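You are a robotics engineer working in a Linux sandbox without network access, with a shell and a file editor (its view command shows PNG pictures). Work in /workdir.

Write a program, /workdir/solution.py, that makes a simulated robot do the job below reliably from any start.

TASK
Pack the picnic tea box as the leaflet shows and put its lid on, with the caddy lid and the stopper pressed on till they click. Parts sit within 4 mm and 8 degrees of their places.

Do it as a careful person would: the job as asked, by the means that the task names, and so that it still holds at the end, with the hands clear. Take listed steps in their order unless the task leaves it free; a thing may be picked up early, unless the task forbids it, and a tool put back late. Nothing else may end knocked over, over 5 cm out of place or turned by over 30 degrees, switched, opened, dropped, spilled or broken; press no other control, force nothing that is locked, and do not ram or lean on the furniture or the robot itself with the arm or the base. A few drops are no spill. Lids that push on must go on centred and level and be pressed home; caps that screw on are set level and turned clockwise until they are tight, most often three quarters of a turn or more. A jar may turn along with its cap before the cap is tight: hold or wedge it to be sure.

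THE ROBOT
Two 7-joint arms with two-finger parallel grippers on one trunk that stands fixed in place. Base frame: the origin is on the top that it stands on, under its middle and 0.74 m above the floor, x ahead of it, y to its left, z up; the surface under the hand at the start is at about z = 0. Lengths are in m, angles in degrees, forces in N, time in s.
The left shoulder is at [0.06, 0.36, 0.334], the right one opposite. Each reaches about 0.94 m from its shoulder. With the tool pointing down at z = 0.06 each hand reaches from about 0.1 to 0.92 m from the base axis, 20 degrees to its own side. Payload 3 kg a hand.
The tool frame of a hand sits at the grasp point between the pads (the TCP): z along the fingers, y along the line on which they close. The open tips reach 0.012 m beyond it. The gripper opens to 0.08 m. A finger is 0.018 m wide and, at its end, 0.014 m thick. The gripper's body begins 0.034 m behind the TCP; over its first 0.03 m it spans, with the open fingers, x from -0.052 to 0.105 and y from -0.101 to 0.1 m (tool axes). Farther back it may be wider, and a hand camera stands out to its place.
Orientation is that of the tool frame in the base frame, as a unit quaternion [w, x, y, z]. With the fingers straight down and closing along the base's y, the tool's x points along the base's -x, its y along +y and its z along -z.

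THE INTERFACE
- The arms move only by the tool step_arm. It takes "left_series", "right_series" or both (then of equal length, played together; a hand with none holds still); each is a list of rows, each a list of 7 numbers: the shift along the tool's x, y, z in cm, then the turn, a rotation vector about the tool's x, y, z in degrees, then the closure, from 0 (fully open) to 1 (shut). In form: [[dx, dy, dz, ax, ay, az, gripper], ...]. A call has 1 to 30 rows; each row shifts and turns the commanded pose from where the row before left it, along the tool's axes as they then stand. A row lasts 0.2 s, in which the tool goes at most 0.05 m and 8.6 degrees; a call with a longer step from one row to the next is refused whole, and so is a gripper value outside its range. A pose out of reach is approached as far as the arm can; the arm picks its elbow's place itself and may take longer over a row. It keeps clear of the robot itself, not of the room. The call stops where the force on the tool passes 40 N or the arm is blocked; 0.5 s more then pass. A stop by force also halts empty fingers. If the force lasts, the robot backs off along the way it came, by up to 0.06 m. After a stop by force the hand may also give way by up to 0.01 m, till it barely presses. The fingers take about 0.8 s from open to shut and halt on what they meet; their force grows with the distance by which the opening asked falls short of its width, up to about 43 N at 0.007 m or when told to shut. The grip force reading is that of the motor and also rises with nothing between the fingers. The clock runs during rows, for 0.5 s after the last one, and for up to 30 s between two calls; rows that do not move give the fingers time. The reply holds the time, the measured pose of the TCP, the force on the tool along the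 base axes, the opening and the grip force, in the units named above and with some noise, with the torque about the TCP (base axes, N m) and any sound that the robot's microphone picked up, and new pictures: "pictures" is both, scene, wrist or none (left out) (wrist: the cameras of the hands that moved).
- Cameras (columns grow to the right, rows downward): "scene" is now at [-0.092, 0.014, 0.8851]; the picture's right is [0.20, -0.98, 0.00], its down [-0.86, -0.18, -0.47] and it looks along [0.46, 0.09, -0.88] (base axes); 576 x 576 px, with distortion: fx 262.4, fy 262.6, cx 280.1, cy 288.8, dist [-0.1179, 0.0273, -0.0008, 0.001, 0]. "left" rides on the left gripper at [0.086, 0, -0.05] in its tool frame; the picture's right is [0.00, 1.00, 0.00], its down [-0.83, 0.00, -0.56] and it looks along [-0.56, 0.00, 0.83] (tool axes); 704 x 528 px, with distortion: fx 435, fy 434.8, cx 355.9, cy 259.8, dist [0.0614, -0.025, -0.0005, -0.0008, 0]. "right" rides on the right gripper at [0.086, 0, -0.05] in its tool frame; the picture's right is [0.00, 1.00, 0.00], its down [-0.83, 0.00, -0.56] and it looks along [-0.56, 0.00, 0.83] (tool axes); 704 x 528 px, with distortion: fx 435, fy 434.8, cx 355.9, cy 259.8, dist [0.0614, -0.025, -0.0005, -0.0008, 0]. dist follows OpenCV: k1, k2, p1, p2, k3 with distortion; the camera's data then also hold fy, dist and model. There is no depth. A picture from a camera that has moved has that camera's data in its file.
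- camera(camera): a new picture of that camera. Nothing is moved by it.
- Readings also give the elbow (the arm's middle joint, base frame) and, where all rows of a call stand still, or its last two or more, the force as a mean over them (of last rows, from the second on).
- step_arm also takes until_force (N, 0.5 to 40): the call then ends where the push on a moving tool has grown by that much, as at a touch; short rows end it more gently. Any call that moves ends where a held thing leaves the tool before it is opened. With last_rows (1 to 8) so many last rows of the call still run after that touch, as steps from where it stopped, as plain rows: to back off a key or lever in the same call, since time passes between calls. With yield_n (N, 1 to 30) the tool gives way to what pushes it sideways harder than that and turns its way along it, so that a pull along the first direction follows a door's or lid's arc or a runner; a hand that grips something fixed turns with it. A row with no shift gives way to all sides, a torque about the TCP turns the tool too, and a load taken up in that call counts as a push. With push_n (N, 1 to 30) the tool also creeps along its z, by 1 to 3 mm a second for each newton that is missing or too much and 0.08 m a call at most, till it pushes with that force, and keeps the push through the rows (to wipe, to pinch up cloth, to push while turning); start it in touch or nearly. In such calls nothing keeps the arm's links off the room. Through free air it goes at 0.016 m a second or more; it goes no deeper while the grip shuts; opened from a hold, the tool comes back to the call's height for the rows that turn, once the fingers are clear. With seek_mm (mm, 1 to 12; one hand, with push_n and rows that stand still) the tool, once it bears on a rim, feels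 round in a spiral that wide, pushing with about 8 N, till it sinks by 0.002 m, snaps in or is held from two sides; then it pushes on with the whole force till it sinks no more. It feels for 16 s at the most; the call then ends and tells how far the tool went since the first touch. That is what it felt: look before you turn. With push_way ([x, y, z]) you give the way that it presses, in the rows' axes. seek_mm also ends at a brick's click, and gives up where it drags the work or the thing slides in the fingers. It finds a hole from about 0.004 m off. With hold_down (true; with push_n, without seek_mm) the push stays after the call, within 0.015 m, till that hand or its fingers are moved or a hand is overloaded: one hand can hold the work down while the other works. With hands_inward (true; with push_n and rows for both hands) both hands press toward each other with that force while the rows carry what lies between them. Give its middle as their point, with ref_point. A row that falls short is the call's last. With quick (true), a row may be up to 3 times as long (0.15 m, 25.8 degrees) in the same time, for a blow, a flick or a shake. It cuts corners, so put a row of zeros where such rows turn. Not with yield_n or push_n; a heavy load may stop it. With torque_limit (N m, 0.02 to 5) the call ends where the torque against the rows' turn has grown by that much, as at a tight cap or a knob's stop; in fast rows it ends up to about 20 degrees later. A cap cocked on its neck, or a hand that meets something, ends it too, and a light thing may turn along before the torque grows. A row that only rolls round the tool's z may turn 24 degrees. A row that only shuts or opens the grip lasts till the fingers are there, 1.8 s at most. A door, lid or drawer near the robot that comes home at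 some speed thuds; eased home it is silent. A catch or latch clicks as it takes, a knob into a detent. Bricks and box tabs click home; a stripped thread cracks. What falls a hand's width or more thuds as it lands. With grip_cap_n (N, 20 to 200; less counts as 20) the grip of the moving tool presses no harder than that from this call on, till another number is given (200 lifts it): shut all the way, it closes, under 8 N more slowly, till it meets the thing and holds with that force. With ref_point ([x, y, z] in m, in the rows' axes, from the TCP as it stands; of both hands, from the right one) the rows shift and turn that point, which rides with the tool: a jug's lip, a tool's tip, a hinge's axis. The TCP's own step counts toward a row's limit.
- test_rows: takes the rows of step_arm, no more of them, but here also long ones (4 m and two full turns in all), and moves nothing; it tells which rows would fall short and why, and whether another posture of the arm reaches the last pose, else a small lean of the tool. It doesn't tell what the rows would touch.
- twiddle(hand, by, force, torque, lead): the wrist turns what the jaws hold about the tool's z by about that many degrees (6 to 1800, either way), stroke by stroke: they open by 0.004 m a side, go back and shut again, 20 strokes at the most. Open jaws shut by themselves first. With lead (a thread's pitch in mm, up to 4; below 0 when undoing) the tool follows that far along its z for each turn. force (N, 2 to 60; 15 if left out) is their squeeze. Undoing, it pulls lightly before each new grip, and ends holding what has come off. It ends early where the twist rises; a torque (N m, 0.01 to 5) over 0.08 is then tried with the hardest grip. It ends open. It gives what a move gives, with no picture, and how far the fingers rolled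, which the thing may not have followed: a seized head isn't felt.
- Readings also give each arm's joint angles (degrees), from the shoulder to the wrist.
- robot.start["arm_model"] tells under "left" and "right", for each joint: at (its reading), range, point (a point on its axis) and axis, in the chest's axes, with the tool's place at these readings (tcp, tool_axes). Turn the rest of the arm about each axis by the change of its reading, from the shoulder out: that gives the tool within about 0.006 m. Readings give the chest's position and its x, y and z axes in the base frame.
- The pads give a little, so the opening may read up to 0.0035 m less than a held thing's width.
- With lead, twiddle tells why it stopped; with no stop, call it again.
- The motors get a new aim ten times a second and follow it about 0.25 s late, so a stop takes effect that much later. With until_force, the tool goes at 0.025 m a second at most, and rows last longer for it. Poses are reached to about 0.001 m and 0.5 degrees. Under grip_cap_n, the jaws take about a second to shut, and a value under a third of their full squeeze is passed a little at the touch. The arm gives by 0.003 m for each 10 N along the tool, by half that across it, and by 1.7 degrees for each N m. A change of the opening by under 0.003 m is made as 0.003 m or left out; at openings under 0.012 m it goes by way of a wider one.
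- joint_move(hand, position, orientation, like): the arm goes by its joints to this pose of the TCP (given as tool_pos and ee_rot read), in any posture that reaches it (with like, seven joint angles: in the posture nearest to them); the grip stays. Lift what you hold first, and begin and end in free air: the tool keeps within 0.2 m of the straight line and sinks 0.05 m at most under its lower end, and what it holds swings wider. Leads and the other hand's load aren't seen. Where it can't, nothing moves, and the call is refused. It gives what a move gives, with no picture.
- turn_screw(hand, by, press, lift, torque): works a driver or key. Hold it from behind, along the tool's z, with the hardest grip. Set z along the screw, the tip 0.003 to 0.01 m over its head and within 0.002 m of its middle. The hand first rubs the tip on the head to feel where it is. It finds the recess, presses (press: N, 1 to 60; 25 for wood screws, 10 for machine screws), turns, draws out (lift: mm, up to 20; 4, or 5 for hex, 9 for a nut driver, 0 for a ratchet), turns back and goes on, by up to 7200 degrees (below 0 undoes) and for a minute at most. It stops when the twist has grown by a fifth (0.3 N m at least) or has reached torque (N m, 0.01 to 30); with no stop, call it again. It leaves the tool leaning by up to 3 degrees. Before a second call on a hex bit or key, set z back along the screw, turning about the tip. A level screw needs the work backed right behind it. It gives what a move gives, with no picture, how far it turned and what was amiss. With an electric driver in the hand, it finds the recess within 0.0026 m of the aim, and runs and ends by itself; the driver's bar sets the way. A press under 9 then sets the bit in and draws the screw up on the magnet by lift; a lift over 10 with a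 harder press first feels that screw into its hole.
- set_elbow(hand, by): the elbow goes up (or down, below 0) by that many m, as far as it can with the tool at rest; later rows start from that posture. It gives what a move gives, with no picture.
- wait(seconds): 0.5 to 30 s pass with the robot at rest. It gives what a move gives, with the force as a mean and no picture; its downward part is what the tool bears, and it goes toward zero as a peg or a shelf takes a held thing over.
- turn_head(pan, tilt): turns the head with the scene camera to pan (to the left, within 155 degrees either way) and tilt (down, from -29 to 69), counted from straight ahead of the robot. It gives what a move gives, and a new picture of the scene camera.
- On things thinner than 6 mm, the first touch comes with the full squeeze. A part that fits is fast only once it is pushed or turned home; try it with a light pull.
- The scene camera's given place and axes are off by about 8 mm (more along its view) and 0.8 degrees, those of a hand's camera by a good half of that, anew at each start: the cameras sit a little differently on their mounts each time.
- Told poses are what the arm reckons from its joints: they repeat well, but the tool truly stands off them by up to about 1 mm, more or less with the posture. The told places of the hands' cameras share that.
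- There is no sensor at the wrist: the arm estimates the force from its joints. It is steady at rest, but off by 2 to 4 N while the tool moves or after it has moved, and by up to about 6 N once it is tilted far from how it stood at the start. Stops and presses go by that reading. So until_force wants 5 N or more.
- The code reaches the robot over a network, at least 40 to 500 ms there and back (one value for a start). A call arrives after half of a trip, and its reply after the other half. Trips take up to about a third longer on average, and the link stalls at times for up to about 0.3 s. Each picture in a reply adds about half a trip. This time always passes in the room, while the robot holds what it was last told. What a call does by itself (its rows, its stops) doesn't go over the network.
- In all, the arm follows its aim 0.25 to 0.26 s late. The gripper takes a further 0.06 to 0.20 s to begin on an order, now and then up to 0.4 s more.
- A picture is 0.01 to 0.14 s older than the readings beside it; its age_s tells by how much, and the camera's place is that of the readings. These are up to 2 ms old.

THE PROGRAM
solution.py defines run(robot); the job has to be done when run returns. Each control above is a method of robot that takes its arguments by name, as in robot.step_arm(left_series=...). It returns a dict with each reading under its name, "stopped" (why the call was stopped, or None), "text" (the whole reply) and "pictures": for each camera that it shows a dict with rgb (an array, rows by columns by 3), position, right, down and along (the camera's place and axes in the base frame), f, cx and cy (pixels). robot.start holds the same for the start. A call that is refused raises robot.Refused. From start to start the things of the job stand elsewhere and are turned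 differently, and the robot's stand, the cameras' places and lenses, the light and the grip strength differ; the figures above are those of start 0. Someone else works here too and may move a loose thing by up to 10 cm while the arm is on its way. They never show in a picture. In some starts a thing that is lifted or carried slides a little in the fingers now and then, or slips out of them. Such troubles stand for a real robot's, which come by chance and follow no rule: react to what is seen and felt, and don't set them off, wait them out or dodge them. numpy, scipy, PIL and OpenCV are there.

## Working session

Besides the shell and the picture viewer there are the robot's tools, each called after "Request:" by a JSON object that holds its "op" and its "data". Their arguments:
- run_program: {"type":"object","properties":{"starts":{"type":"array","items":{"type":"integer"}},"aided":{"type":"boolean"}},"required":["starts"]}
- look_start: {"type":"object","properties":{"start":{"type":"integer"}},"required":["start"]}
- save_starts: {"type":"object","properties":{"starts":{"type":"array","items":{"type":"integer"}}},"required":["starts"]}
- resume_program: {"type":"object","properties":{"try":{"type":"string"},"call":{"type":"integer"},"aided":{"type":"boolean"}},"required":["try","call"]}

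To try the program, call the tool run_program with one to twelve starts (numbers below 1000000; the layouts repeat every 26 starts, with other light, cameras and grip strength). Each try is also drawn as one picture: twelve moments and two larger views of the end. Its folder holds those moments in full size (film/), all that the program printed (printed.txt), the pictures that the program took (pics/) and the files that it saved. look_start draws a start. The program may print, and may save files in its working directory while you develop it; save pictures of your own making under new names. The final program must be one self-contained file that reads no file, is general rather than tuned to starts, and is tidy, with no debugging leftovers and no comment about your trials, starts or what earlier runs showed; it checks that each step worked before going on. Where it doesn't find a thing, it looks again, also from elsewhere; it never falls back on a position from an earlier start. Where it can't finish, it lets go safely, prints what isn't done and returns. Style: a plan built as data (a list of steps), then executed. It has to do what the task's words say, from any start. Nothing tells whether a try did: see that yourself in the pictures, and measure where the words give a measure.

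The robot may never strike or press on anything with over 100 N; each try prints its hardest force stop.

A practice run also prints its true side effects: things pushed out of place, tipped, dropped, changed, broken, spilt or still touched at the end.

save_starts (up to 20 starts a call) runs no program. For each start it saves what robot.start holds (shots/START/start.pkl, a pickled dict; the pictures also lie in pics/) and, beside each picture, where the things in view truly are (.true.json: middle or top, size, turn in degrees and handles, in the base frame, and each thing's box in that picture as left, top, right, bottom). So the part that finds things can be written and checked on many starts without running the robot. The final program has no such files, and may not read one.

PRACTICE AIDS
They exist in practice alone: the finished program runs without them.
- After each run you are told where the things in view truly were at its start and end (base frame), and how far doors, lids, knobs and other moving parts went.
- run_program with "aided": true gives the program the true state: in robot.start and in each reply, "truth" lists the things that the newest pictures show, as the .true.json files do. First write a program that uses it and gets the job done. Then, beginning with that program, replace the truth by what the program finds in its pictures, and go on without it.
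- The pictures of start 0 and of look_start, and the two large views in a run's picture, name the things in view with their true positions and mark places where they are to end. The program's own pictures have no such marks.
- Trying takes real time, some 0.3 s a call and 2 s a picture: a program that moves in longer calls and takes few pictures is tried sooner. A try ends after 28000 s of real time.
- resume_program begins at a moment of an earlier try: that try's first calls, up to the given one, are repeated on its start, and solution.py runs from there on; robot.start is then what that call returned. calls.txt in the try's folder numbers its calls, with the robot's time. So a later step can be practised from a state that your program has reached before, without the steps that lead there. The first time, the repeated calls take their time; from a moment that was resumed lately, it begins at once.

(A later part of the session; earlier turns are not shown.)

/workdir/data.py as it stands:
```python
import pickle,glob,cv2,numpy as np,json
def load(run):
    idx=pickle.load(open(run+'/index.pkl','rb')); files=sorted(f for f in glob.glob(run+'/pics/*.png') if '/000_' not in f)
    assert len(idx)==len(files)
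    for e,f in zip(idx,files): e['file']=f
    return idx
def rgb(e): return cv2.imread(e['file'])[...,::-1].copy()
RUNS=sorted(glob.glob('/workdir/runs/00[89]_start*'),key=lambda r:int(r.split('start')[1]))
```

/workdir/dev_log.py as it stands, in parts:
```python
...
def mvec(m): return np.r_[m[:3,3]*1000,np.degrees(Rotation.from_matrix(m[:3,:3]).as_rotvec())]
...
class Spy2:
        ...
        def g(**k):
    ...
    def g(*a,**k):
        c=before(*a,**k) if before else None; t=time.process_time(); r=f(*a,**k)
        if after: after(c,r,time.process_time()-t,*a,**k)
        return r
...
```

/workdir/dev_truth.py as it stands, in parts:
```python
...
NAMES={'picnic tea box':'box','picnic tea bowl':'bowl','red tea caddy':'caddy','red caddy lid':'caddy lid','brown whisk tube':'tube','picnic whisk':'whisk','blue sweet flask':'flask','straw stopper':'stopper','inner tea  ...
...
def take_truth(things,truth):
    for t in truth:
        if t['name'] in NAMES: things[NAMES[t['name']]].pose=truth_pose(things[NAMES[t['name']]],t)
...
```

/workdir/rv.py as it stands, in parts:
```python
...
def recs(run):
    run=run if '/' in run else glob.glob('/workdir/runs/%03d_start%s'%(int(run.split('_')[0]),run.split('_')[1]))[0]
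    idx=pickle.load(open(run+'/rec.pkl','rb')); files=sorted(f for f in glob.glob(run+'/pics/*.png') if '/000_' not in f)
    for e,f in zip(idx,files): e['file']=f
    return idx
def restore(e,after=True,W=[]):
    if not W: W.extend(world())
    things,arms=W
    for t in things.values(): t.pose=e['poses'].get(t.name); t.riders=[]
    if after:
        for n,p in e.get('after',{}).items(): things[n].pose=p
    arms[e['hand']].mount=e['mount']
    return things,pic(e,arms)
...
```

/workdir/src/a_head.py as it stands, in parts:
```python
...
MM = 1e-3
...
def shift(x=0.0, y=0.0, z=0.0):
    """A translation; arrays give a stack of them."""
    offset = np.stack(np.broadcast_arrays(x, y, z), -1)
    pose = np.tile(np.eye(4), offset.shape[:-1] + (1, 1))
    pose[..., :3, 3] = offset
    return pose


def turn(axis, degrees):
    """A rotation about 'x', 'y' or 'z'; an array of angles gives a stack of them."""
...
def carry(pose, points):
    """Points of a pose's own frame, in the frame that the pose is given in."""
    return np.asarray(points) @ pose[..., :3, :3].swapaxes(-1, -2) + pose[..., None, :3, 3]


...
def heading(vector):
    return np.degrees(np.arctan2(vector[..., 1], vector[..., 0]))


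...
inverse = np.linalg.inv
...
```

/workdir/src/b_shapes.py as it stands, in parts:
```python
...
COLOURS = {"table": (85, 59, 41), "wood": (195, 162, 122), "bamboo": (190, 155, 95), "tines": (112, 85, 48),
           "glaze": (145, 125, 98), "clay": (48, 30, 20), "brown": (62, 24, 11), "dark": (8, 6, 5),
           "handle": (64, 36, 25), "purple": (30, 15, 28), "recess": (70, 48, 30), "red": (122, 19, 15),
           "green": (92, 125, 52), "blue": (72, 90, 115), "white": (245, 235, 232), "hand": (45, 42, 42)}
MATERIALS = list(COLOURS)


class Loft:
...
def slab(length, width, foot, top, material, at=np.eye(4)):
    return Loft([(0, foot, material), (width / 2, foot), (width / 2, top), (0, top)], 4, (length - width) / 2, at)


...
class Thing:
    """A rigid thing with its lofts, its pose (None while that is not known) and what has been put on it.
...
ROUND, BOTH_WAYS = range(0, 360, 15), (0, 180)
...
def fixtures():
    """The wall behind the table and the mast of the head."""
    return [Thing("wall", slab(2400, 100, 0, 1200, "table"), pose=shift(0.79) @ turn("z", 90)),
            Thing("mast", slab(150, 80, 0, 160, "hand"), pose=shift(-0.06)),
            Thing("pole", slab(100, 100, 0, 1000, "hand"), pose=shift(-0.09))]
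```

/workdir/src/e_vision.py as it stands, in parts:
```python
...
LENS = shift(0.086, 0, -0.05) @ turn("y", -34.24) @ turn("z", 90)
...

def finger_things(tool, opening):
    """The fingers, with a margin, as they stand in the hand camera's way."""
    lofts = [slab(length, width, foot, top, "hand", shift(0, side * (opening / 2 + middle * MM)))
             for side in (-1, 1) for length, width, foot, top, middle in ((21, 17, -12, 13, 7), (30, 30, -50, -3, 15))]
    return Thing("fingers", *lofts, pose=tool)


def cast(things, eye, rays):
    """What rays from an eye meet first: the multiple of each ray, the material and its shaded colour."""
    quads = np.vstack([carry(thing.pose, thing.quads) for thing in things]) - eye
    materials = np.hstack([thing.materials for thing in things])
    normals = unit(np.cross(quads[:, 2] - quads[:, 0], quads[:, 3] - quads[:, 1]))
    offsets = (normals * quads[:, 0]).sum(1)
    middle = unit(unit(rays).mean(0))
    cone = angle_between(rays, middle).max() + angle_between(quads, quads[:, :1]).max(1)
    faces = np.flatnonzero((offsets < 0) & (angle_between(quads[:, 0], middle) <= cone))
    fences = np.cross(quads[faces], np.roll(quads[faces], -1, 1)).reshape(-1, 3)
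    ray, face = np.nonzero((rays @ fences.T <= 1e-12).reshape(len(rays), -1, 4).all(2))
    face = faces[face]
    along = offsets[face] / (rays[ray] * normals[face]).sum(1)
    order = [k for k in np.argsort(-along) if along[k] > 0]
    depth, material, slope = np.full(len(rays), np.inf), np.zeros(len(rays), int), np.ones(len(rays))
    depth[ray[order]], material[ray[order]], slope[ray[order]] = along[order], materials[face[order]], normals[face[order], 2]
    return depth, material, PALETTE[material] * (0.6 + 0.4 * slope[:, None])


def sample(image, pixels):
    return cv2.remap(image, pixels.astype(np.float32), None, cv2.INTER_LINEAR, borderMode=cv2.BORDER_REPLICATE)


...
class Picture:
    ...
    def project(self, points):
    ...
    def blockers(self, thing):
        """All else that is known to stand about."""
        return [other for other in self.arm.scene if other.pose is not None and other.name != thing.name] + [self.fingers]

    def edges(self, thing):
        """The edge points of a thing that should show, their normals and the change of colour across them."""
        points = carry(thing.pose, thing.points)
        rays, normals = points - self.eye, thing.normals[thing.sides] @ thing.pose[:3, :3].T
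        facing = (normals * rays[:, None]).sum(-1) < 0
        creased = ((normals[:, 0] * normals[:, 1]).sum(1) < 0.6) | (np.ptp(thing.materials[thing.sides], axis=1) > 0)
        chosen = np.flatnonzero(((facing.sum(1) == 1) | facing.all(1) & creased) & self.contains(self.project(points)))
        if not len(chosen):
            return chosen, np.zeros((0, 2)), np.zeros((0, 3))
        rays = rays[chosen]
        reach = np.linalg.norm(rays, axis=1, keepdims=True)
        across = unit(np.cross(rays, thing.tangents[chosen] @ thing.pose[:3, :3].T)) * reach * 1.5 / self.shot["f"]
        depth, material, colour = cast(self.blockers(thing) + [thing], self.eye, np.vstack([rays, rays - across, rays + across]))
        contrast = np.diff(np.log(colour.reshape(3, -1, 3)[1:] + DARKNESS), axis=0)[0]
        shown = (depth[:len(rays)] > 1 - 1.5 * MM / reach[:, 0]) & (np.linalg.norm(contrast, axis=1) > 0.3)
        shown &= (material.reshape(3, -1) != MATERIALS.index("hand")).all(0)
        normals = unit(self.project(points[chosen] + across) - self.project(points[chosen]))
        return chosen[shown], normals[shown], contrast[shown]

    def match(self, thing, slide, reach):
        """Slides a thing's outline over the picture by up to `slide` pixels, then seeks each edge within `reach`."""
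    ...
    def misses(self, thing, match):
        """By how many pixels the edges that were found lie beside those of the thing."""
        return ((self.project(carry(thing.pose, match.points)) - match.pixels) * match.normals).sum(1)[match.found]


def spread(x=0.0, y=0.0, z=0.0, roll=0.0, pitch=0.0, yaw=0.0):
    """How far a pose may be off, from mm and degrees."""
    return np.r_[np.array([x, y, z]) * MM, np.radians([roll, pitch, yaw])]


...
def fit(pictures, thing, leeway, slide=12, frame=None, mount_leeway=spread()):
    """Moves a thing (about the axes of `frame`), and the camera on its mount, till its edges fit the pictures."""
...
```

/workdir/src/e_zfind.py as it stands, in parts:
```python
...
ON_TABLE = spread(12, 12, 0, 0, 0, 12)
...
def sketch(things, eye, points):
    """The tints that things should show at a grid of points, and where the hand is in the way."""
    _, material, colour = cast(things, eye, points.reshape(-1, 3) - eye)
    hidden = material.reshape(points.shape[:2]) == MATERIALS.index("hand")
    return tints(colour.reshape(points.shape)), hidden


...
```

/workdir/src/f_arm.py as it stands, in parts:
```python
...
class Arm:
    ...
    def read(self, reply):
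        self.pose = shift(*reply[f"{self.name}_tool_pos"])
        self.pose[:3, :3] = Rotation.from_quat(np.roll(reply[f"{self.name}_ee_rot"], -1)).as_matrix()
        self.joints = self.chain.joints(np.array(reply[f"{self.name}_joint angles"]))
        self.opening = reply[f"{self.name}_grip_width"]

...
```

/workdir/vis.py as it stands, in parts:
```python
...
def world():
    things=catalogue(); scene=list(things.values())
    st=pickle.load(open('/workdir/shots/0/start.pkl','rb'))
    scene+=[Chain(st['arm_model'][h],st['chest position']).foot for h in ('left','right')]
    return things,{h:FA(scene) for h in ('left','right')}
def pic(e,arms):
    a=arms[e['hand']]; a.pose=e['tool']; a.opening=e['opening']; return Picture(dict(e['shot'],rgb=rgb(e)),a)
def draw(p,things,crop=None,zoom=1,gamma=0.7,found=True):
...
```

```bash
cd /workdir && ./lg 11_0 "^363" "^367" 170; ./lg 11_0 "STEP tray" "" 170 | sed -e 's/moved \(\[[^]]*\]\) \[[^]]*\]/mv \1/' | grep -v "^[0-9]* [0-9]*s [lr] [0-9]* p.*g 0"; ./lg 11_5 "STEP bowl" "" 170 | tail -12; ./lg 11_4 "STEP stopper" "STEP tray" 150 | sed -e 's/moved \(\[[^]]*\]\) \[[^]]*\]/mv \1/' | grep -v "^[0-9]* [0-9]*s [lr] [0-9]* p" | head -30
```

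```text
363 pic stopper True sup 0.89/23 like 0.80 moved [-0.6 0. 1.1] [-0.7 0.8 -0.1] err [-1.3 -1. 0.5] tilt 2.8/1 hold [3.7 0.6 22.1]
 release stopper z 53.0 in box [55.9 -28.2 53. ]
364 734s l 1 p [336.5 196.3 74.5] F [-0.1 -1.5 -1.4] w 28.9 g 0 
365 736s l 5 p [334.5 197.9 105.7] F [-0.3 -2.2 -1.2] w 28.9 g 0 
!!! SETBACK Setback('the left hand fell short: None')
366 738s l 1 p [334.7 197.8 105.7] F [-0.4 -2.3 -1.2] w 40.8 g 0 
=== STEP tray 449 890s
 plan tray ('left', 'lean 0', 'score 11.6', tips=21, along=0.0, aside=66.5, yaw=0.0, lying=False, cost=0.0), None) 1s
458 pic tray True sup 0.82/319 like 0.75 mv [-0.1 0. 0. ] err [-0.8 -0.4 0. ] tilt 0.0/0 dyaw -0.4 
461 pic tray True sup 0.59/144 like 0.54 mv [0.2 0. 0. ] err [-0.7 -0.4 0. ] tilt 0.0/0 dyaw -0.4 
462 920s l 8 uf8 p [548.9 452.7 32.9] F [0.2 0.4 2. ] w 22.8 g 0 
463 921s l 1 p [548.9 452.7 33. ] F [0.4 0.5 2. ] w 6.5 g 44 
465 pic tray True sup 0.59/43 like 0.61 mv [0.6 -0.4 1.2] err [-0. 0.2 1.1] tilt 1.3/0 dyaw -0.4 hold [-0.4 -67.3 31.8]
466 925s l 3 p [548.9 452.8 44.7] F [0.4 -2. -2. ] w 6.5 g 43 
467 928s l 8 p [548.2 452.8 200.2] F [1.2 -0.8 -1.4] w 6.5 g 43 
471 pic tray True sup 0.68/43 like 0.79 mv [0.3 -1.8 -1.7] err [-0.4 -1.7 -0.2] tilt 1.1/1 dyaw -0.5 hold [-2.5 -67.3 33.5]
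 box None sup 0.00/0 like 0.00 mv [0. 0. 0.] err [-0.1 -0.7 0. ] tilt 0.0/0 dyaw -0.1 
472 936s l 1 p [387.2 156.3 199.5] F [-0.4 -0.6 -2. ] w 6.5 g 43 
473 939s l 10 uf8 p [386.2 156. 152. ] F [1.1 -0.3 -1. ] w 6.5 g 43 
475 pic tray True sup 0.74/43 like 0.78 mv [0.2 -0.4 -0.6] err [0.2 -1.8 -0.8] tilt 0.5/2 dyaw 0.0 hold [-3.2 -67.1 34. ]
 box None sup 0.00/0 like 0.00 mv [0. 0. 0.] err [-0.1 -0.7 0. ] tilt 0.0/0 dyaw -0.1 
476 943s l 1 p [387.6 155. 152. ] F [-1.6 -0.5 -2. ] w 6.5 g 43 
477 945s l 5 uf8 p [387.2 155.9 131.4] F [0.2 -1.7 -1.5] w 6.5 g 43 
479 pic tray True sup 0.73/43 like 0.84 mv [-0.1 0.1 0. ] err [-0.1 -1.6 -0.9] tilt 0.2/2 dyaw -0.1 hold [-3. -67.1 34. ]
 box None sup 0.00/0 like 0.00 mv [0. 0. 0.] err [-0.1 -0.7 0. ] tilt 0.0/0 dyaw -0.1 
480 949s l 1 p [387.2 155.9 131.5] F [0.2 -1.6 -1.5] w 6.5 g 43 
481 950s l 1 uf8 p [387.3 155.9 131.2] F [0.4 -2.2 -1. ] w 6.5 g 43 
482 953s l 14 uf6 p [387.4 155.3 120.9] F [1.1 -0.8 -1.5] w 6.5 g 43 STOP r11: touch 
484 pic tray True sup 0.72/42 like 0.85 mv [-0.1 -0.4 0.4] err [-0.1 -2.2 -0.5] tilt 1.1/1 dyaw -0.2 hold [-3.6 -67.6 33.6]
 release tray z 87.5 in box [-0.7 0.4 87.5]
488 pic tray True sup 0.64/154 like 0.84 mv [-0.2 1. -2.4] err [-0.3 -1.2 -0.9] tilt 0.8/0 dyaw -0.2 
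=== STEP scoop case 489 963s
 plan scoop case None 1s
 plan scoop case None 1s
 plan scoop case ('right', 'lean 10', 'score 6.1', None, array([-0., 0., 0.])) 1s
497 987s r 1 p [525.1 -39.6 200. ] F [-1.7 -0.7 -0.8] w 0.0 g 27 
499 pic scoop case True sup 0.95/106 like 0.88 mv [-0.2 0.7 0. ] err [0.2 1.1 -0.4] tilt 0.0/0 dyaw -0.1 
500 992s r 8 p [523.7 -39.3 45.6] F [0. 0.5 0.8] w 0.0 g 28 
502 pic scoop case True sup 0.76/81 like 0.90 mv [0.6 -0.9 0. ] err [0.9 0.2 -0.4] tilt 0.0/0 dyaw -0.1 
503 997s r 7 uf8 p [524.5 -40. 15.2] F [-1.1 1.4 -0.4] w 0.0 g 28 
504 999s r 8 uf10 p [487.1 -32.6 14.7] F [-0.8 0.6 0.6] w 0.0 g 28 
505 1000s r 1 p [492.4 -33.9 15.1] F [-0.4 0.1 -1. ] w 0.0 g 28 
506 1003s r 10 p [491.6 -33.4 199.3] F [-0.2 0.7 0.2] w 0.0 g 27 
 plan scoop case ('right', 'lean 0', 'score 10.2', tips=2, along=0, aside=0.0, yaw=0.0, lying=False, cost=0.0), None) 1s
510 pic scoop case True sup 0.93/103 like 0.79 mv [3.7 -0.1 0. ] err [0. 0.3 -0.4] tilt 0.0/0 dyaw -0.2 
513 pic scoop case True sup 0.93/117 like 0.82 mv [-0.3 0.8 0. ] err [-0.2 1. -0.4] tilt 0.0/0 dyaw -0.2 
514 1019s r 7 uf8 p [472.2 -29.2 13.1] F [-0.3 1.9 -1.1] w 28.9 g 0 
515 1020s r 1 p [472.1 -29.2 13.2] F [-0.3 1.9 -1.1] w 13.9 g 43 
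517 pic scoop case True sup 0.85/48 like 0.80 mv [0. -0.3 1. ] err [-0.1 0.8 0.6] tilt 0.2/0 dyaw -0.2 hold [0.1 0.3 12.1]
518 1024s r 4 p [472.2 -29. 25.4] F [-1.2 0.9 -1.4] w 13.9 g 43 
519 1027s r 9 p [472.2 -28.9 199.8] F [-1.1 0.7 -1. ] w 13.9 g 43 
!!! SETBACK Setback('the scoop case cannot be put down as it is held')
END 1027s cpu 119
 plan bowl ('left', 'lean 0', 'score 10.6', tips=44, along=0.0, aside=48, yaw=0.0, lying=False, cost=0.0), None) 1s
53 144s l 1 p [296.8 -361.4 200. ] F [-1.2 1.2 1.9] w 20.0 g 0 
55 pic bowl True sup 0.90/161 like 0.47 moved [0. 1.3 0. ] [0. 0. -2.2] err [0.1 1.3 0.3] tilt 0.0/0 
56 147s l 6 p [295.6 -361.8 89. ] F [-0.4 -0.8 2.6] w 20.0 g 0 
58 pic bowl True sup 0.68/90 like 0.50 moved [0.4 -0.2 0. ] [0. 0. 1.8] err [0.5 1.2 0.3] tilt 0.0/0 
59 150s l 7 uf8 p [297.5 -361.4 55.5] F [-1.5 -0.2 2.3] w 20.0 g 0 
60 152s l 1 p [297.1 -361.2 56.9] F [-1.7 0.1 3.8] w 3.8 g 43 
62 pic bowl True sup 0.74/46 like 0.52 moved [2.3 -0. 1.7] [-1.3 -0.7 0.1] err [1.8 1.1 1.1] tilt 1.5/1 hold [2.3 -45.7 55.4]
63 154s l 4 p [297.3 -361.6 67.5] F [-1. -0.4 -1.1] w 3.6 g 43 
64 156s l 7 p [297.4 -361.3 199.2] F [1.6 -0.1 -0.7] w 3.6 g 43 
!!! SETBACK Setback('the bowl cannot be put down as it is held')
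END 156s cpu 57
=== STEP stopper 308 527s
 plan stopper None 2s
 plan stopper ('right', 'lean 10', 'score 10.1', tips=1.5, along=24, aside=0.0, yaw=0.0, lying=True, cost=0.0), None) 2s
317 pic stopper True sup 0.92/77 like 0.75 mv [0.2 0.6 0. ] err [-0.6 0.4 -0.5] tilt 90.0/90 
320 pic stopper True sup 0.86/66 like 0.65 mv [-0.3 1. 0. ] err [-1. 1.4 -0.5] tilt 90.0/90 
321 556s r 7 uf8 p [319.2 -47.5 14.5] F [1.3 -0.1 0.5] w 29.5 g 0 
324 pic stopper True sup 0.59/32 like 0.49 mv [1.4 -1.1 1.2] err [0.4 -0.7 0.7] tilt 91.8/90 hold [26.2 -0.8 -0.3]
329 pic stopper True sup 0.62/38 like 0.79 mv [-0.5 0.2 0.3] err [-1.2 -0.2 0.7] tilt 90.3/88 hold [26.4 -0.2 -0.7]
331 573s r 13 uf6 p [539.6 -344. 14.7] F [-1.3 0.1 0.3] w 15.8 g 35 STOP r13: touch 
 release stopper z 9.8 in box [-381.3 -256.8 9.8]
335 pic stopper True sup 0.22/68 like 0.68 mv [-1.5 2.8 -0.8] err [-0.8 -2.1 0.9] tilt 90.2/90 
 plan stopper ('right', 'lean 20', 'score 8.4', tips=1.5, along=24, aside=0.0, yaw=0.0, lying=True, cost=0.0), None) 1s
340 pic stopper True sup 0.92/58 like 0.43 mv [0.2 3.3 0. ] err [-0.6 1.2 0.9] tilt 90.2/90 
343 pic stopper False sup 0.34/48 like 0.00 mv [0. 0. 0.] err [-0.6 1.2 0.9] tilt 90.2/90 
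!!! SETBACK Lost('the stopper is not where it was')
348 pic accept stopper 1.66 err [-1.3 0. 0.5] tilt 90.0/90
=== STEP stopper 348 601s
 plan stopper ('right', 'lean 20', 'score 8.6', tips=1.5, along=24, aside=0.0, yaw=0.0, lying=True, cost=0.0), None) 2s
352 pic stopper True sup 0.88/57 like 0.46 mv [0.8 1.2 0. ] err [-0.5 1.2 0.5] tilt 90.0/90 
355 pic stopper False sup 0.59/48 like 0.00 mv [0. 0. 0.] err [-0.5 1.2 0.5] tilt 90.0/90 
!!! SETBACK Lost('the stopper is not where it was')
360 pic accept stopper 1.67 err [-1.6 0.2 0.5] tilt 90.0/90
=== STEP stopper 360 627s
 plan stopper ('right', 'lean 20', 'score 8.5', tips=1.5, along=24, aside=0.0, yaw=0.0, lying=True, cost=0.0), None) 1s
364 pic stopper True sup 0.90/58 like 0.45 mv [1. 0.9 0. ] err [-0.6 1.1 0.5] tilt 90.0/90 
367 pic stopper False sup 0.65/48 like 0.00 mv [0. 0. 0.] err [-0.6 1.1 0.5] tilt 90.0/90 
!!! SETBACK Lost('the stopper is not where it was')
372 pic accept stopper 1.67 err [-1.3 0.1 0.5] tilt 90.0/90
```

```bash
cd /workdir && cat > t_fing.py <<'EOF'
from rv import *
ims=[]
for run,n in (('11_0',9),('11_0',499),('11_0',305),('11_4',355)):
    R=recs(run); e=min(R,key=lambda e:abs(e['n']-n)); things,p=restore(e)
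    im=draw(p,[things['stopper']] if n>300 and n<400 else [],zoom=2)
    ims.append(im[:400] if n==9 else np.hstack([im[:400,352:1056],0*im[:400,:0]])); print(e['opening'])
cv2.imwrite('tmp/a.png',np.vstack([ims[0],np.hstack(ims[1:3]),np.hstack([ims[3],ims[3]*0])]))
EOF
python t_fing.py
```

```text
0.0799
0.0
0.0156
0.0288
```

View /workdir/tmp/a.png

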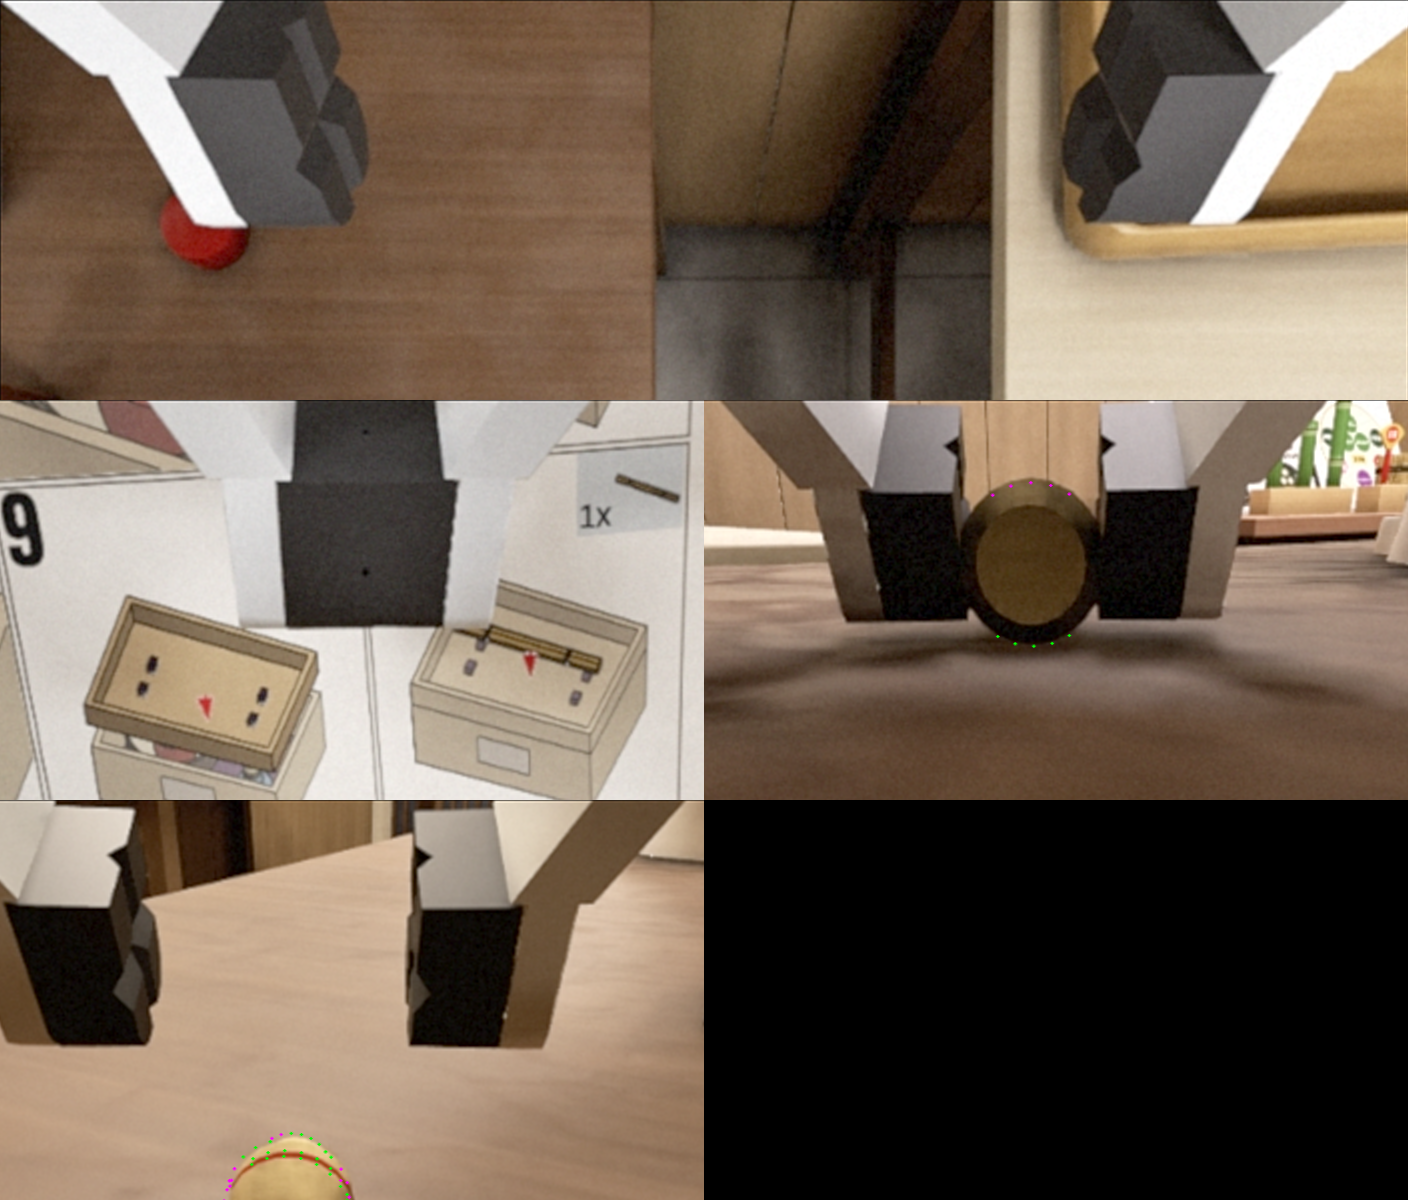

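```bash
cd /workdir && cat t_cal.py | head -40; python - <<'EOF'
import pickle
c=pickle.load(open('/workdir/tmp/cal.pkl','rb')); print(type(c), list(c)[:3]); k=list(c)[0]; print(type(c[k]), c[k] if not isinstance(c[k],dict) else c[k].keys())
from data import *
for e in load(RUNS[0]): print({k:(v if k in('hand','tag','opening','name','kind') else '') for k,v in e.items() if k in('hand','tag','opening','name','kind')}, np.round(e['tool'][:3,3],2))
EOF
```

```text
from vis import *
out={}
for r in RUNS:
    idx=load(r); things,arms=world()
    for h in ('right','left'):
        es=[e for e in idx if e['hand']==h and (e['tag'].startswith('cal') or e['tag']=='survey')]
        for e in idx[:10][::-1]: take_truth(things,e['truth'])
        things['stopper'].pose=None
        ps=[pic(e,arms) for e in es]; box=things['box']; P0=box.pose.copy(); t=time.time()
        for sl in (36,6): s=fit(ps,box,spread(15,15,0,0,0,3),sl,mount_leeway=spread(8,8,10,1,1,1))
        d=mvec(inverse(P0)@box.pose); res=np.hstack([p.misses(box,p.match(box,0,2)) for p in ps])
        print(r[-7:],h[0],len(ps),'box',d[[0,1,5]],'mount',mvec(arms[h].mount),'sup %.2f res %.2f t %.1f'%(s[0],np.median(abs(res)),time.time()-t))
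        out[r,h]=(arms[h].mount,box.pose)
        if r==RUNS[6] and h=='right': sheet([draw(p,[t for t in things.values() if t.pose is not None]) for p in ps[1:]],2)
pickle.dump(out,open('tmp/cal.pkl','wb'))
<class 'dict'> [('/workdir/runs/008_start0', 'right'), ('/workdir/runs/008_start0', 'left'), ('/workdir/runs/008_start1', 'right')]
<class 'tuple'> (array([[ 9.99992981e-01, -3.43924011e-03,  1.48673343e-03,
         1.95971751e-03],
       [ 3.44911476e-03,  9.99971666e-01, -6.69110204e-03,
        -6.85531107e-04],
       [-1.46367899e-03,  6.69618299e-03,  9.99976509e-01,
        -5.30337101e-05],
       [ 0.00000000e+00,  0.00000000e+00,  0.00000000e+00,
         1.00000000e+00]]), array([[-0.27251974, -0.96215019,  0.        ,  0.3203202 ],
       [ 0.96215019, -0.27251974,  0.        ,  0.13342748],
       [ 0.        ,  0.        ,  1.        ,  0.        ],
       [ 0.        ,  0.        ,  0.        ,  1.        ]]))
{'tag': 'survey', 'hand': 'right', 'opening': 0.0799} [ 0.4  -0.58  0.46]
{'tag': 'survey', 'hand': 'right', 'opening': 0.0799} [ 0.4  -0.25  0.46]
{'tag': 'cal0', 'hand': 'right', 'opening': 0.0799} [0.33 0.18 0.25]
{'tag': 'cal1', 'hand': 'right', 'opening': 0.0799} [0.28 0.12 0.25]
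{'tag': 'cal2', 'hand': 'right', 'opening': 0.0799} [0.31 0.09 0.25]
{'tag': 'survey', 'hand': 'left', 'opening': 0.0799} [0.4  0.42 0.46]
{'tag': 'survey', 'hand': 'left', 'opening': 0.0799} [0.4  0.08 0.46]
{'tag': 'cal0', 'hand': 'left', 'opening': 0.0799} [0.3  0.17 0.25]
{'tag': 'cal1', 'hand': 'left', 'opening': 0.0799} [0.28 0.15 0.25]
{'tag': 'cal2', 'hand': 'left', 'opening': 0.0799} [0.35 0.11 0.25]
{'tag': 'leaflet', 'hand': 'right', 'opening': 0.0799} [0.5  0.06 0.32]
{'tag': 'bowl_high', 'hand': 'right', 'opening': 0.0799} [ 0.33 -0.04  0.17]
{'tag': 'caddy_high', 'hand': 'left', 'opening': 0.0799} [ 0.18 -0.15  0.17]
{'tag': 'caddy lid_high', 'hand': 'left', 'opening': 0.0799} [ 0.55 -0.28  0.17]
{'tag': 'caddy lid_low', 'hand': 'left', 'opening': 0.0799} [ 0.54 -0.28  0.06]
{'tag': 'tube_high', 'hand': 'left', 'opening': 0.0799} [ 0.43 -0.17  0.17]
{'tag': 'tube_low', 'hand': 'left', 'opening': 0.0799} [ 0.43 -0.17  0.1 ]
{'tag': 'whisk_high', 'hand': 'left', 'opening': 0.0799} [ 0.2  -0.02  0.17]
{'tag': 'whisk_low', 'hand': 'left', 'opening': 0.0799} [ 0.2  -0.02  0.12]
{'tag': 'flask_high', 'hand': 'left', 'opening': 0.0799} [ 0.17 -0.24  0.17]
{'tag': 'tray_high', 'hand': 'left', 'opening': 0.0799} [0.55 0.45 0.17]
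{'tag': 'scoop case_high', 'hand': 'left', 'opening': 0.0799} [ 0.5  -0.03  0.17]
{'tag': 'lid_high', 'hand': 'left', 'opening': 0.0799} [0.25 0.42 0.17]
```

```bash
cd /workdir && python - <<'EOF'
s=open('src/b_shapes.py').read()
s=s.replace('''"white": (245, 235, 232), "hand": (45, 42, 42)}
MATERIALS = list(COLOURS)''','''"white": (245, 235, 232),
           "pad": (42, 40, 42), "plate": (235, 235, 235), "hand": (200, 200, 200)}
MATERIALS = list(COLOURS)
OF_THE_HAND = MATERIALS.index("pad")''')
s=s.replace('slab(150, 80, 0, 160, "hand")','slab(150, 80, 0, 160, "pad")').replace('slab(100, 100, 0, 1000, "hand")','slab(100, 100, 0, 1000, "pad")')
open('src/b_shapes.py','w').write(s)
s=open('src/e_vision.py').read()
a=s.index('def finger_things'); b=s.index('def cast(')
s=s[:a]+'''def finger_things(tool, opening):
    """The fingers' tips, as they are, and their shanks, with a margin."""
    sides = [turn("z", yaw) @ shift(0, opening / 2) for yaw in BOTH_WAYS]
    tips = [slab(17.6, outer - inner, FG[2], FG[3], material, side @ shift(0, (inner + outer) / 2 * MM))
            for side in sides for inner, outer, material in ((0, FG[0], "pad"), (FG[0], FG[1], "plate"))]
    shanks = [slab(22, 11, -32, 2.5, "hand", side @ shift(0, 12 * MM, -6 * MM) @ turn("x", 32)) for side in sides]
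    return [Thing("tips", *tips, pose=tool), Thing("shanks", *shanks, pose=tool)]


FG = [8.4, 13.6, -6, 11.5]


'''+s[b:]
s=s.replace('''return [other for other in self.arm.scene if other.pose is not None and other.name != thing.name] + [self.fingers]''','''return [other for other in self.arm.scene + self.fingers if other.pose is not None and other.name != thing.name]''')
s=s.replace('''shown &= (material.reshape(3, -1) != MATERIALS.index("hand")).all(0)''','''shown &= ((material < OF_THE_HAND) | np.isin(material, thing.materials)).reshape(3, -1).all(0)''')
open('src/e_vision.py','w').write(s)
s=open('src/e_zfind.py').read()
s=s.replace('== MATERIALS.index("hand")','>= OF_THE_HAND')
open('src/e_zfind.py','w').write(s)
EOF
cat > t_fing.py <<'EOF'
from rv import *
ims=[]
for run,n in (('11_0',41),('11_0',499),('11_0',305),('11_4',355)):
    R=recs(run); e=min(R,key=lambda e:abs(e['n']-n)); things,p=restore(e); 
    if n==41: p.arm.mount=[x for x in R if x['hand']==e['hand']][-1]['mount']
    im=draw(p,[p.fingers[0]],zoom=2)
    for q in carry(p.fingers[1].pose,p.fingers[1].points):
        u=p.project(q[None])[0]*2; cv2.circle(im,(int(1407-u[0]),int(1055-u[1])),2,(0,0,255),-1)
    ims.append(im[:330] if n==41 else np.hstack([im[:330,352:1056],0*im[:330,:0]])); print(e['opening'])
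cv2.imwrite('tmp/a.png',np.vstack([ims[0],np.hstack(ims[1:3])]))
EOF
python t_fing.py
```

```text
0.0799
0.0
0.0156
0.0288
```

View /workdir/tmp/a.png

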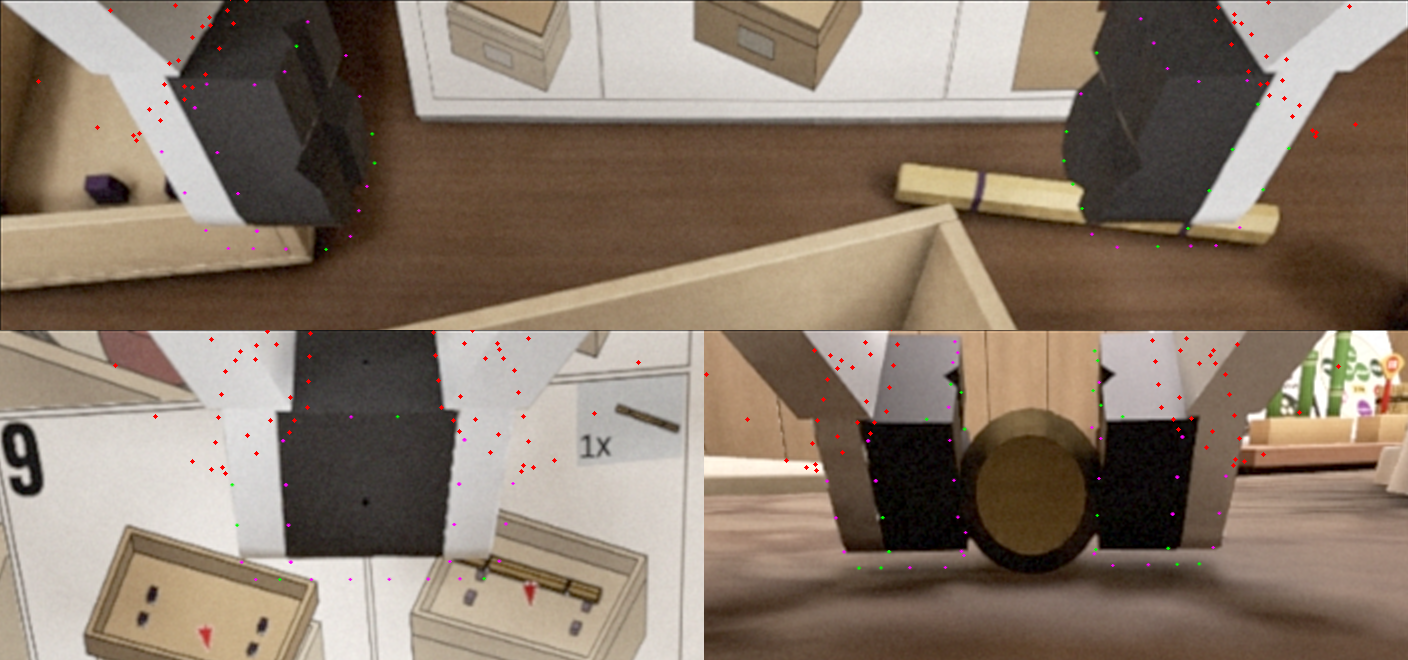

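```bash
cd /workdir && cat > t_fing2.py <<'EOF'
from rv import *
cal=pickle.load(open('tmp/cal.pkl','rb')); things,arms=world()
Y,Z=np.meshgrid(np.arange(-6,24,0.05),np.arange(-14,16,0.05)); acc=[]; rows=[]
for r in RUNS:
    idx=load(r)
    for h in ('right','left'):
        arms[h].mount=cal[r,h][0]; ps=[pic(e,arms) for e in idx if e['hand']==h and e['opening']>0.079][:6]; row=[]
        for s in (1,-1):
            pts=np.dstack([0*Y+8.8,s*(Y+40),Z])*MM
            im=np.median([sample(p.rgb,p.project(carry(p.fingers[0].pose,pts))) for p in ps],0); acc.append(im); g=im.mean(2)
            prof=g[260:420].mean(0); a=np.gradient(gaussian_filter1d(prof,3)); y1=Y[0,200+a[200:340].argmax()]; y2=Y[0,330+a[330:450].argmin()]
            k=int(((y1+y2)/2+6)/0.05); a=np.gradient(gaussian_filter1d(g[:,k-20:k+20].mean(1),3)); z=Z[380+a[380:].argmin(),0]
            row+=[y1,y2,z]
        rows.append(row)
rows=np.array(rows); print(np.median(rows,0),rows.std(0)); print('half sums',((rows[:,:3]+rows[:,3:])/2).mean(0),((rows[:,:3]+rows[:,3:])/2).std(0))
im=np.median(acc,0); im=(255*(im/255)**0.6).astype(np.uint8)[...,::-1].copy(); one=(255*(acc[8]/255)**0.6).astype(np.uint8)[...,::-1].copy()
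for i in (im,one):
  for v in range(-5,25,5): cv2.line(i,(int((v+6)/0.05),0),(int((v+6)/0.05),599),(0,255,0) if v else (0,0,255),1)
  for v in range(-10,16,5): cv2.line(i,(0,int((v+14)/0.05)),(599,int((v+14)/0.05)),(0,255,0) if v else (0,0,255),1)
cv2.imwrite('tmp/a.png',np.hstack([im,one]))
EOF
python t_fing2.py
```

```text
[ 9.3  14.35  9.15  9.17 14.25  9.23] [0.84 0.93 1.31 1.01 0.93 0.9 ]
half sums [ 9.18 14.18  9.19] [0.46 0.45 1.04]
```

View /workdir/tmp/a.png

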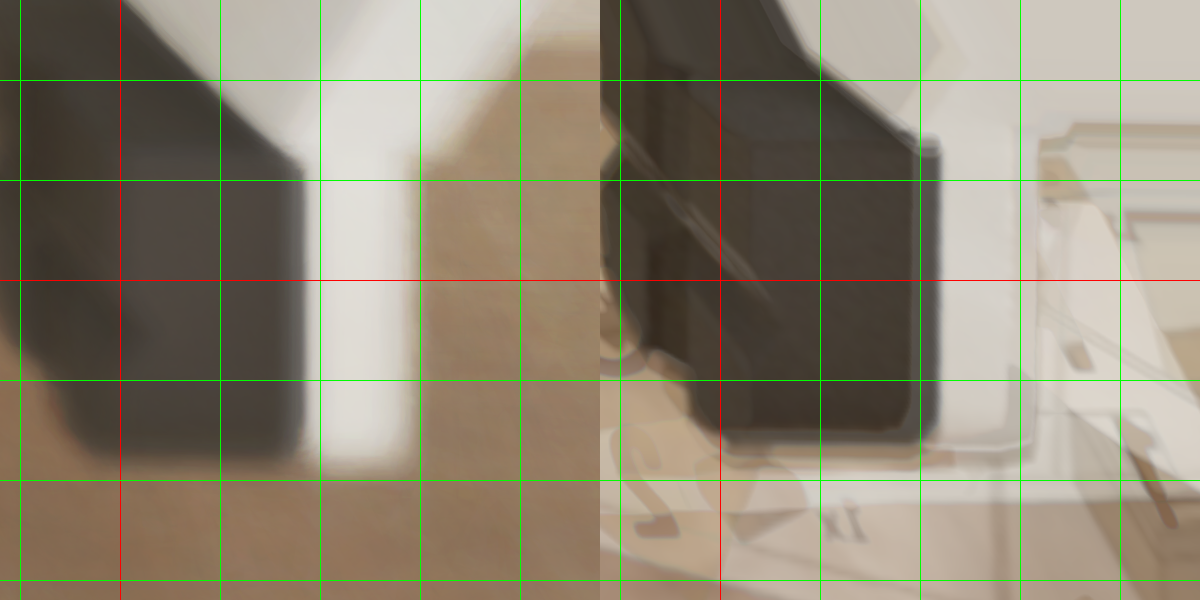

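```bash
cd /workdir && cat > t_tmp.py <<'EOF'
from rv import *
np.set_printoptions(precision=2)
def told(s):
    T=shift(*s['position']); T[:3,:3]=np.transpose([s['right'],s['down'],s['along']]); return T
for run in ('11_0','11_4'):
    R=recs(run)
    for h in ('left','right'):
        v=np.array([mvec(inverse(LENS)@inverse(e['tool'])@told(e['shot'])) for e in R if e['hand']==h]); m=np.median(v,0)
        print(run,h,len(v),m,'sd',v.std(0),'max',abs(v-m).max(0))
v=np.array([mvec(inverse(LENS)@inverse(e['tool'])@told(e['shot'])) for e in load(RUNS[2]) if e['hand']=='right']); print(v[:6])
for i in range(4):
    st=pickle.load(open(f'shots/{i}/start.pkl','rb'))
    for h in ('left','right'):
        T=shift(*st[h+'_tool_pos']); T[:3,:3]=Rotation.from_quat(np.roll(st[h+'_ee_rot'],-1)).as_matrix()
        print(i,h,mvec(inverse(LENS)@inverse(T)@told(st['pictures'][h])))
EOF
python t_tmp.py
```

```text
11_0 left 45 [ 0.08  0.07 -0.18  0.02  0.02 -0.03] sd [0.51 0.49 0.38 0.05 0.06 0.04] max [1.13 0.9  0.84 0.12 0.15 0.11]
11_0 right 63 [ 0.39  0.01  0.12  0.01  0.04 -0.02] sd [0.48 0.34 0.18 0.05 0.05 0.05] max [1.45 1.02 0.48 0.12 0.12 0.12]
11_4 left 58 [-0.06  0.2  -0.21  0.01 -0.01  0.01] sd [0.56 0.33 0.25 0.05 0.05 0.05] max [0.93 0.75 0.66 0.13 0.13 0.13]
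11_4 right 35 [ 0.19 -0.23  0.04  0.04 -0.    0.03] sd [0.45 0.34 0.26 0.05 0.05 0.05] max [1.01 0.79 0.56 0.11 0.13 0.19]
[[ 0.73  0.04  0.19  0.05  0.1   0.15]
 [ 0.71  0.39  0.22  0.13  0.2   0.13]
 [ 0.44 -0.75 -0.14  0.15  0.03  0.11]
 [ 0.53 -0.55 -0.14  0.   -0.01  0.12]
 [ 0.14  0.62  0.6  -0.07  0.01  0.09]
 [ 0.93 -0.18  0.01 -0.01  0.03  0.24]]
0 left [-0.4  -0.55 -0.62  0.    0.03 -0.05]
0 right [ 0.7   0.08  0.06  0.    0.01 -0.03]
1 left [ 0.3   0.5   0.15 -0.02 -0.07  0.  ]
1 right [-0.3  -0.25 -0.17 -0.   -0.03 -0.01]
2 left [-0.8  -0.44 -0.78  0.04  0.06  0.13]
2 right [ 0.6  -0.29  0.25  0.02  0.03  0.12]
3 left [ 0.6   0.53  0.12  0.01  0.05 -0.01]
3 right [-0.7  -0.4  -0.12  0.08  0.05  0.04]
```

```bash
cd /workdir && cat > t_tmp.py <<'EOF'
from rv import *
np.set_printoptions(precision=2)
out={0:[],1:[]}; res={0:[],1:[]}
for r in RUNS[int(sys.argv[1])::4]:
    idx=load(r)
    for v in (0,1):
      things,arms=world()
      def P(e):
        p=pic(e,arms)
        if v: p.told=e['tool']@LENS
        return p
      for h in ('right','left'):
        es=[e for e in idx if e['hand']==h and (e['tag'].startswith('cal') or e['tag']=='survey')]
        for e in idx[:10][::-1]: take_truth(things,e['truth'])
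        things['stopper'].pose=None
        ps=[P(e) for e in es]; box=things['box']
        for sl in (36,6): s=fit(ps,box,spread(15,15,0,0,0,3),sl,mount_leeway=spread(8,8,10,1,1,1))
        res[v].append(np.mean(abs(np.hstack([p.misses(box,p.match(box,0,2)) for p in ps]))))
      for e in idx:
        n=e['tag'].split('_')[0]
        if n in('caddy','caddy lid','flask','scoop case','tray','lid','tube') and any(NAMES.get(t['name'])==n for t in e['truth']):
            take_truth(things,e['truth']); things['stopper'].pose=None; t=things[n]; c=t.centre; fit([P(e)],t,ON_TABLE); out[v].append((t.centre-c)[:2]*1000)
for v in (0,1): print(v,'res',np.mean(res[v]),'n',len(out[v]),'rms',np.sqrt(np.mean(np.minimum(np.array(out[v])**2,9),0)))
EOF
export OMP_NUM_THREADS=1; python t_tmp.py 0 & python t_tmp.py 1; wait
```

```text
0 res 0.39151320133321726 n 41 rms [1.33 1.24]
1 res 0.42841019289171417 n 41 rms [1.2  1.24]
0 res 0.3788916028617219 n 47 rms [0.69 0.87]
1 res 0.3950681666336579 n 47 rms [0.74 0.83]
```

```bash
cd /workdir && cat > t_tmp.py <<'EOF'
from rv import *
np.set_printoptions(precision=2)
R=recs('11_0')
print({k:v for k,v in R[20]['shot'].items()})
for e in R[10:32]:
    s=e['shot']; print(e['n'],e['hand'][0],e['tool'][:3,3]*1000,'%4.0f'%heading(e['tool'][:3,0]),(np.array(s['position'])-(e['tool']@LENS)[:3,3])*1000,s.get('age_s'))
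EOF
python t_tmp.py
```

```text
{'position': array([ 0.26, -0.12,  0.09]), 'right': array([ 0.39, -0.92, -0.  ]), 'down': array([-0.76, -0.32,  0.56]), 'along': array([-0.52, -0.22, -0.83]), 'f': 435.0, 'cx': 355.9, 'cy': 259.8, 'fy': 434.8, 'dist': array([ 0.06, -0.03, -0.  , -0.  ,  0.  ]), 'model': 'radial', 'age_s': 0.037}
48 r [352.3 -67.1 199.9]  -72 [0.36 0.33 0.  ] 0.025
51 r [351.1 -67.4  88.4]  -72 [0.46 0.42 0.06] 0.046
55 r [351.3 -66.8  56.1]  -71 [0.49 0.56 0.12] 0.032
60 r [342.3 140.8 199.7]  -14 [0.37 0.58 0.15] 0.037
64 r [340.3 140.4  92.1]  -14 [ 0.25  0.83 -0.03] 0.031
68 r [341.2 140.   73.9]  -15 [ 0.77  0.74 -0.07] 0.047
73 r [340.2 138.1  64.9]  -14 [ 0.6   0.93 -0.36] 0.034
77 r [340.3 137.8 104.3]  -14 [ 0.6   0.43 -0.06] 0.042
88 l [ 178.9 -149.5  200. ]   31 [-0.4  -0.2   0.25] 0.026
91 l [ 178.1 -150.8   72.2]   34 [-0.65 -0.54  0.15] 0.044
95 l [ 177.7 -151.8   43.4]   23 [-0.2  -0.17  0.26] 0.037
100 l [332.2  94.  199.4]   15 [-0.34 -0.25  0.47] 0.036
104 l [328.4  94.1  91.7]   13 [-0.44 -0.51  0.28] 0.044
108 l [331.4  93.6  74.2]   12 [-0.17 -0.24  0.38] 0.042
113 l [330.8  92.8  66. ]    9 [-0.46 -0.48  0.3 ] 0.049
117 l [331.   92.6 105.5]    9 [-0.36 -0.58  0.5 ] 0.026
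126 r [ 546.1 -277.3  200. ] -176 [ 0.14  0.53 -0.13] 0.034
129 r [ 545.9 -276.6   48.6] -173 [0.03 0.52 0.15] 0.026
135 r [ 567.4 -239.3  460.2] -120 [ 0.1   0.65 -0.07] 0.028
140 r [ 554.5 -354.2  199.6]  178 [ 0.17  0.99 -0.3 ] 0.026
143 r [ 553.4 -354.3   48.3]  167 [ 0.15  0.73 -0.14] 0.041
147 r [ 553.9 -353.8   15.6]  158 [-0.23  0.5  -0.4 ] 0.025
```

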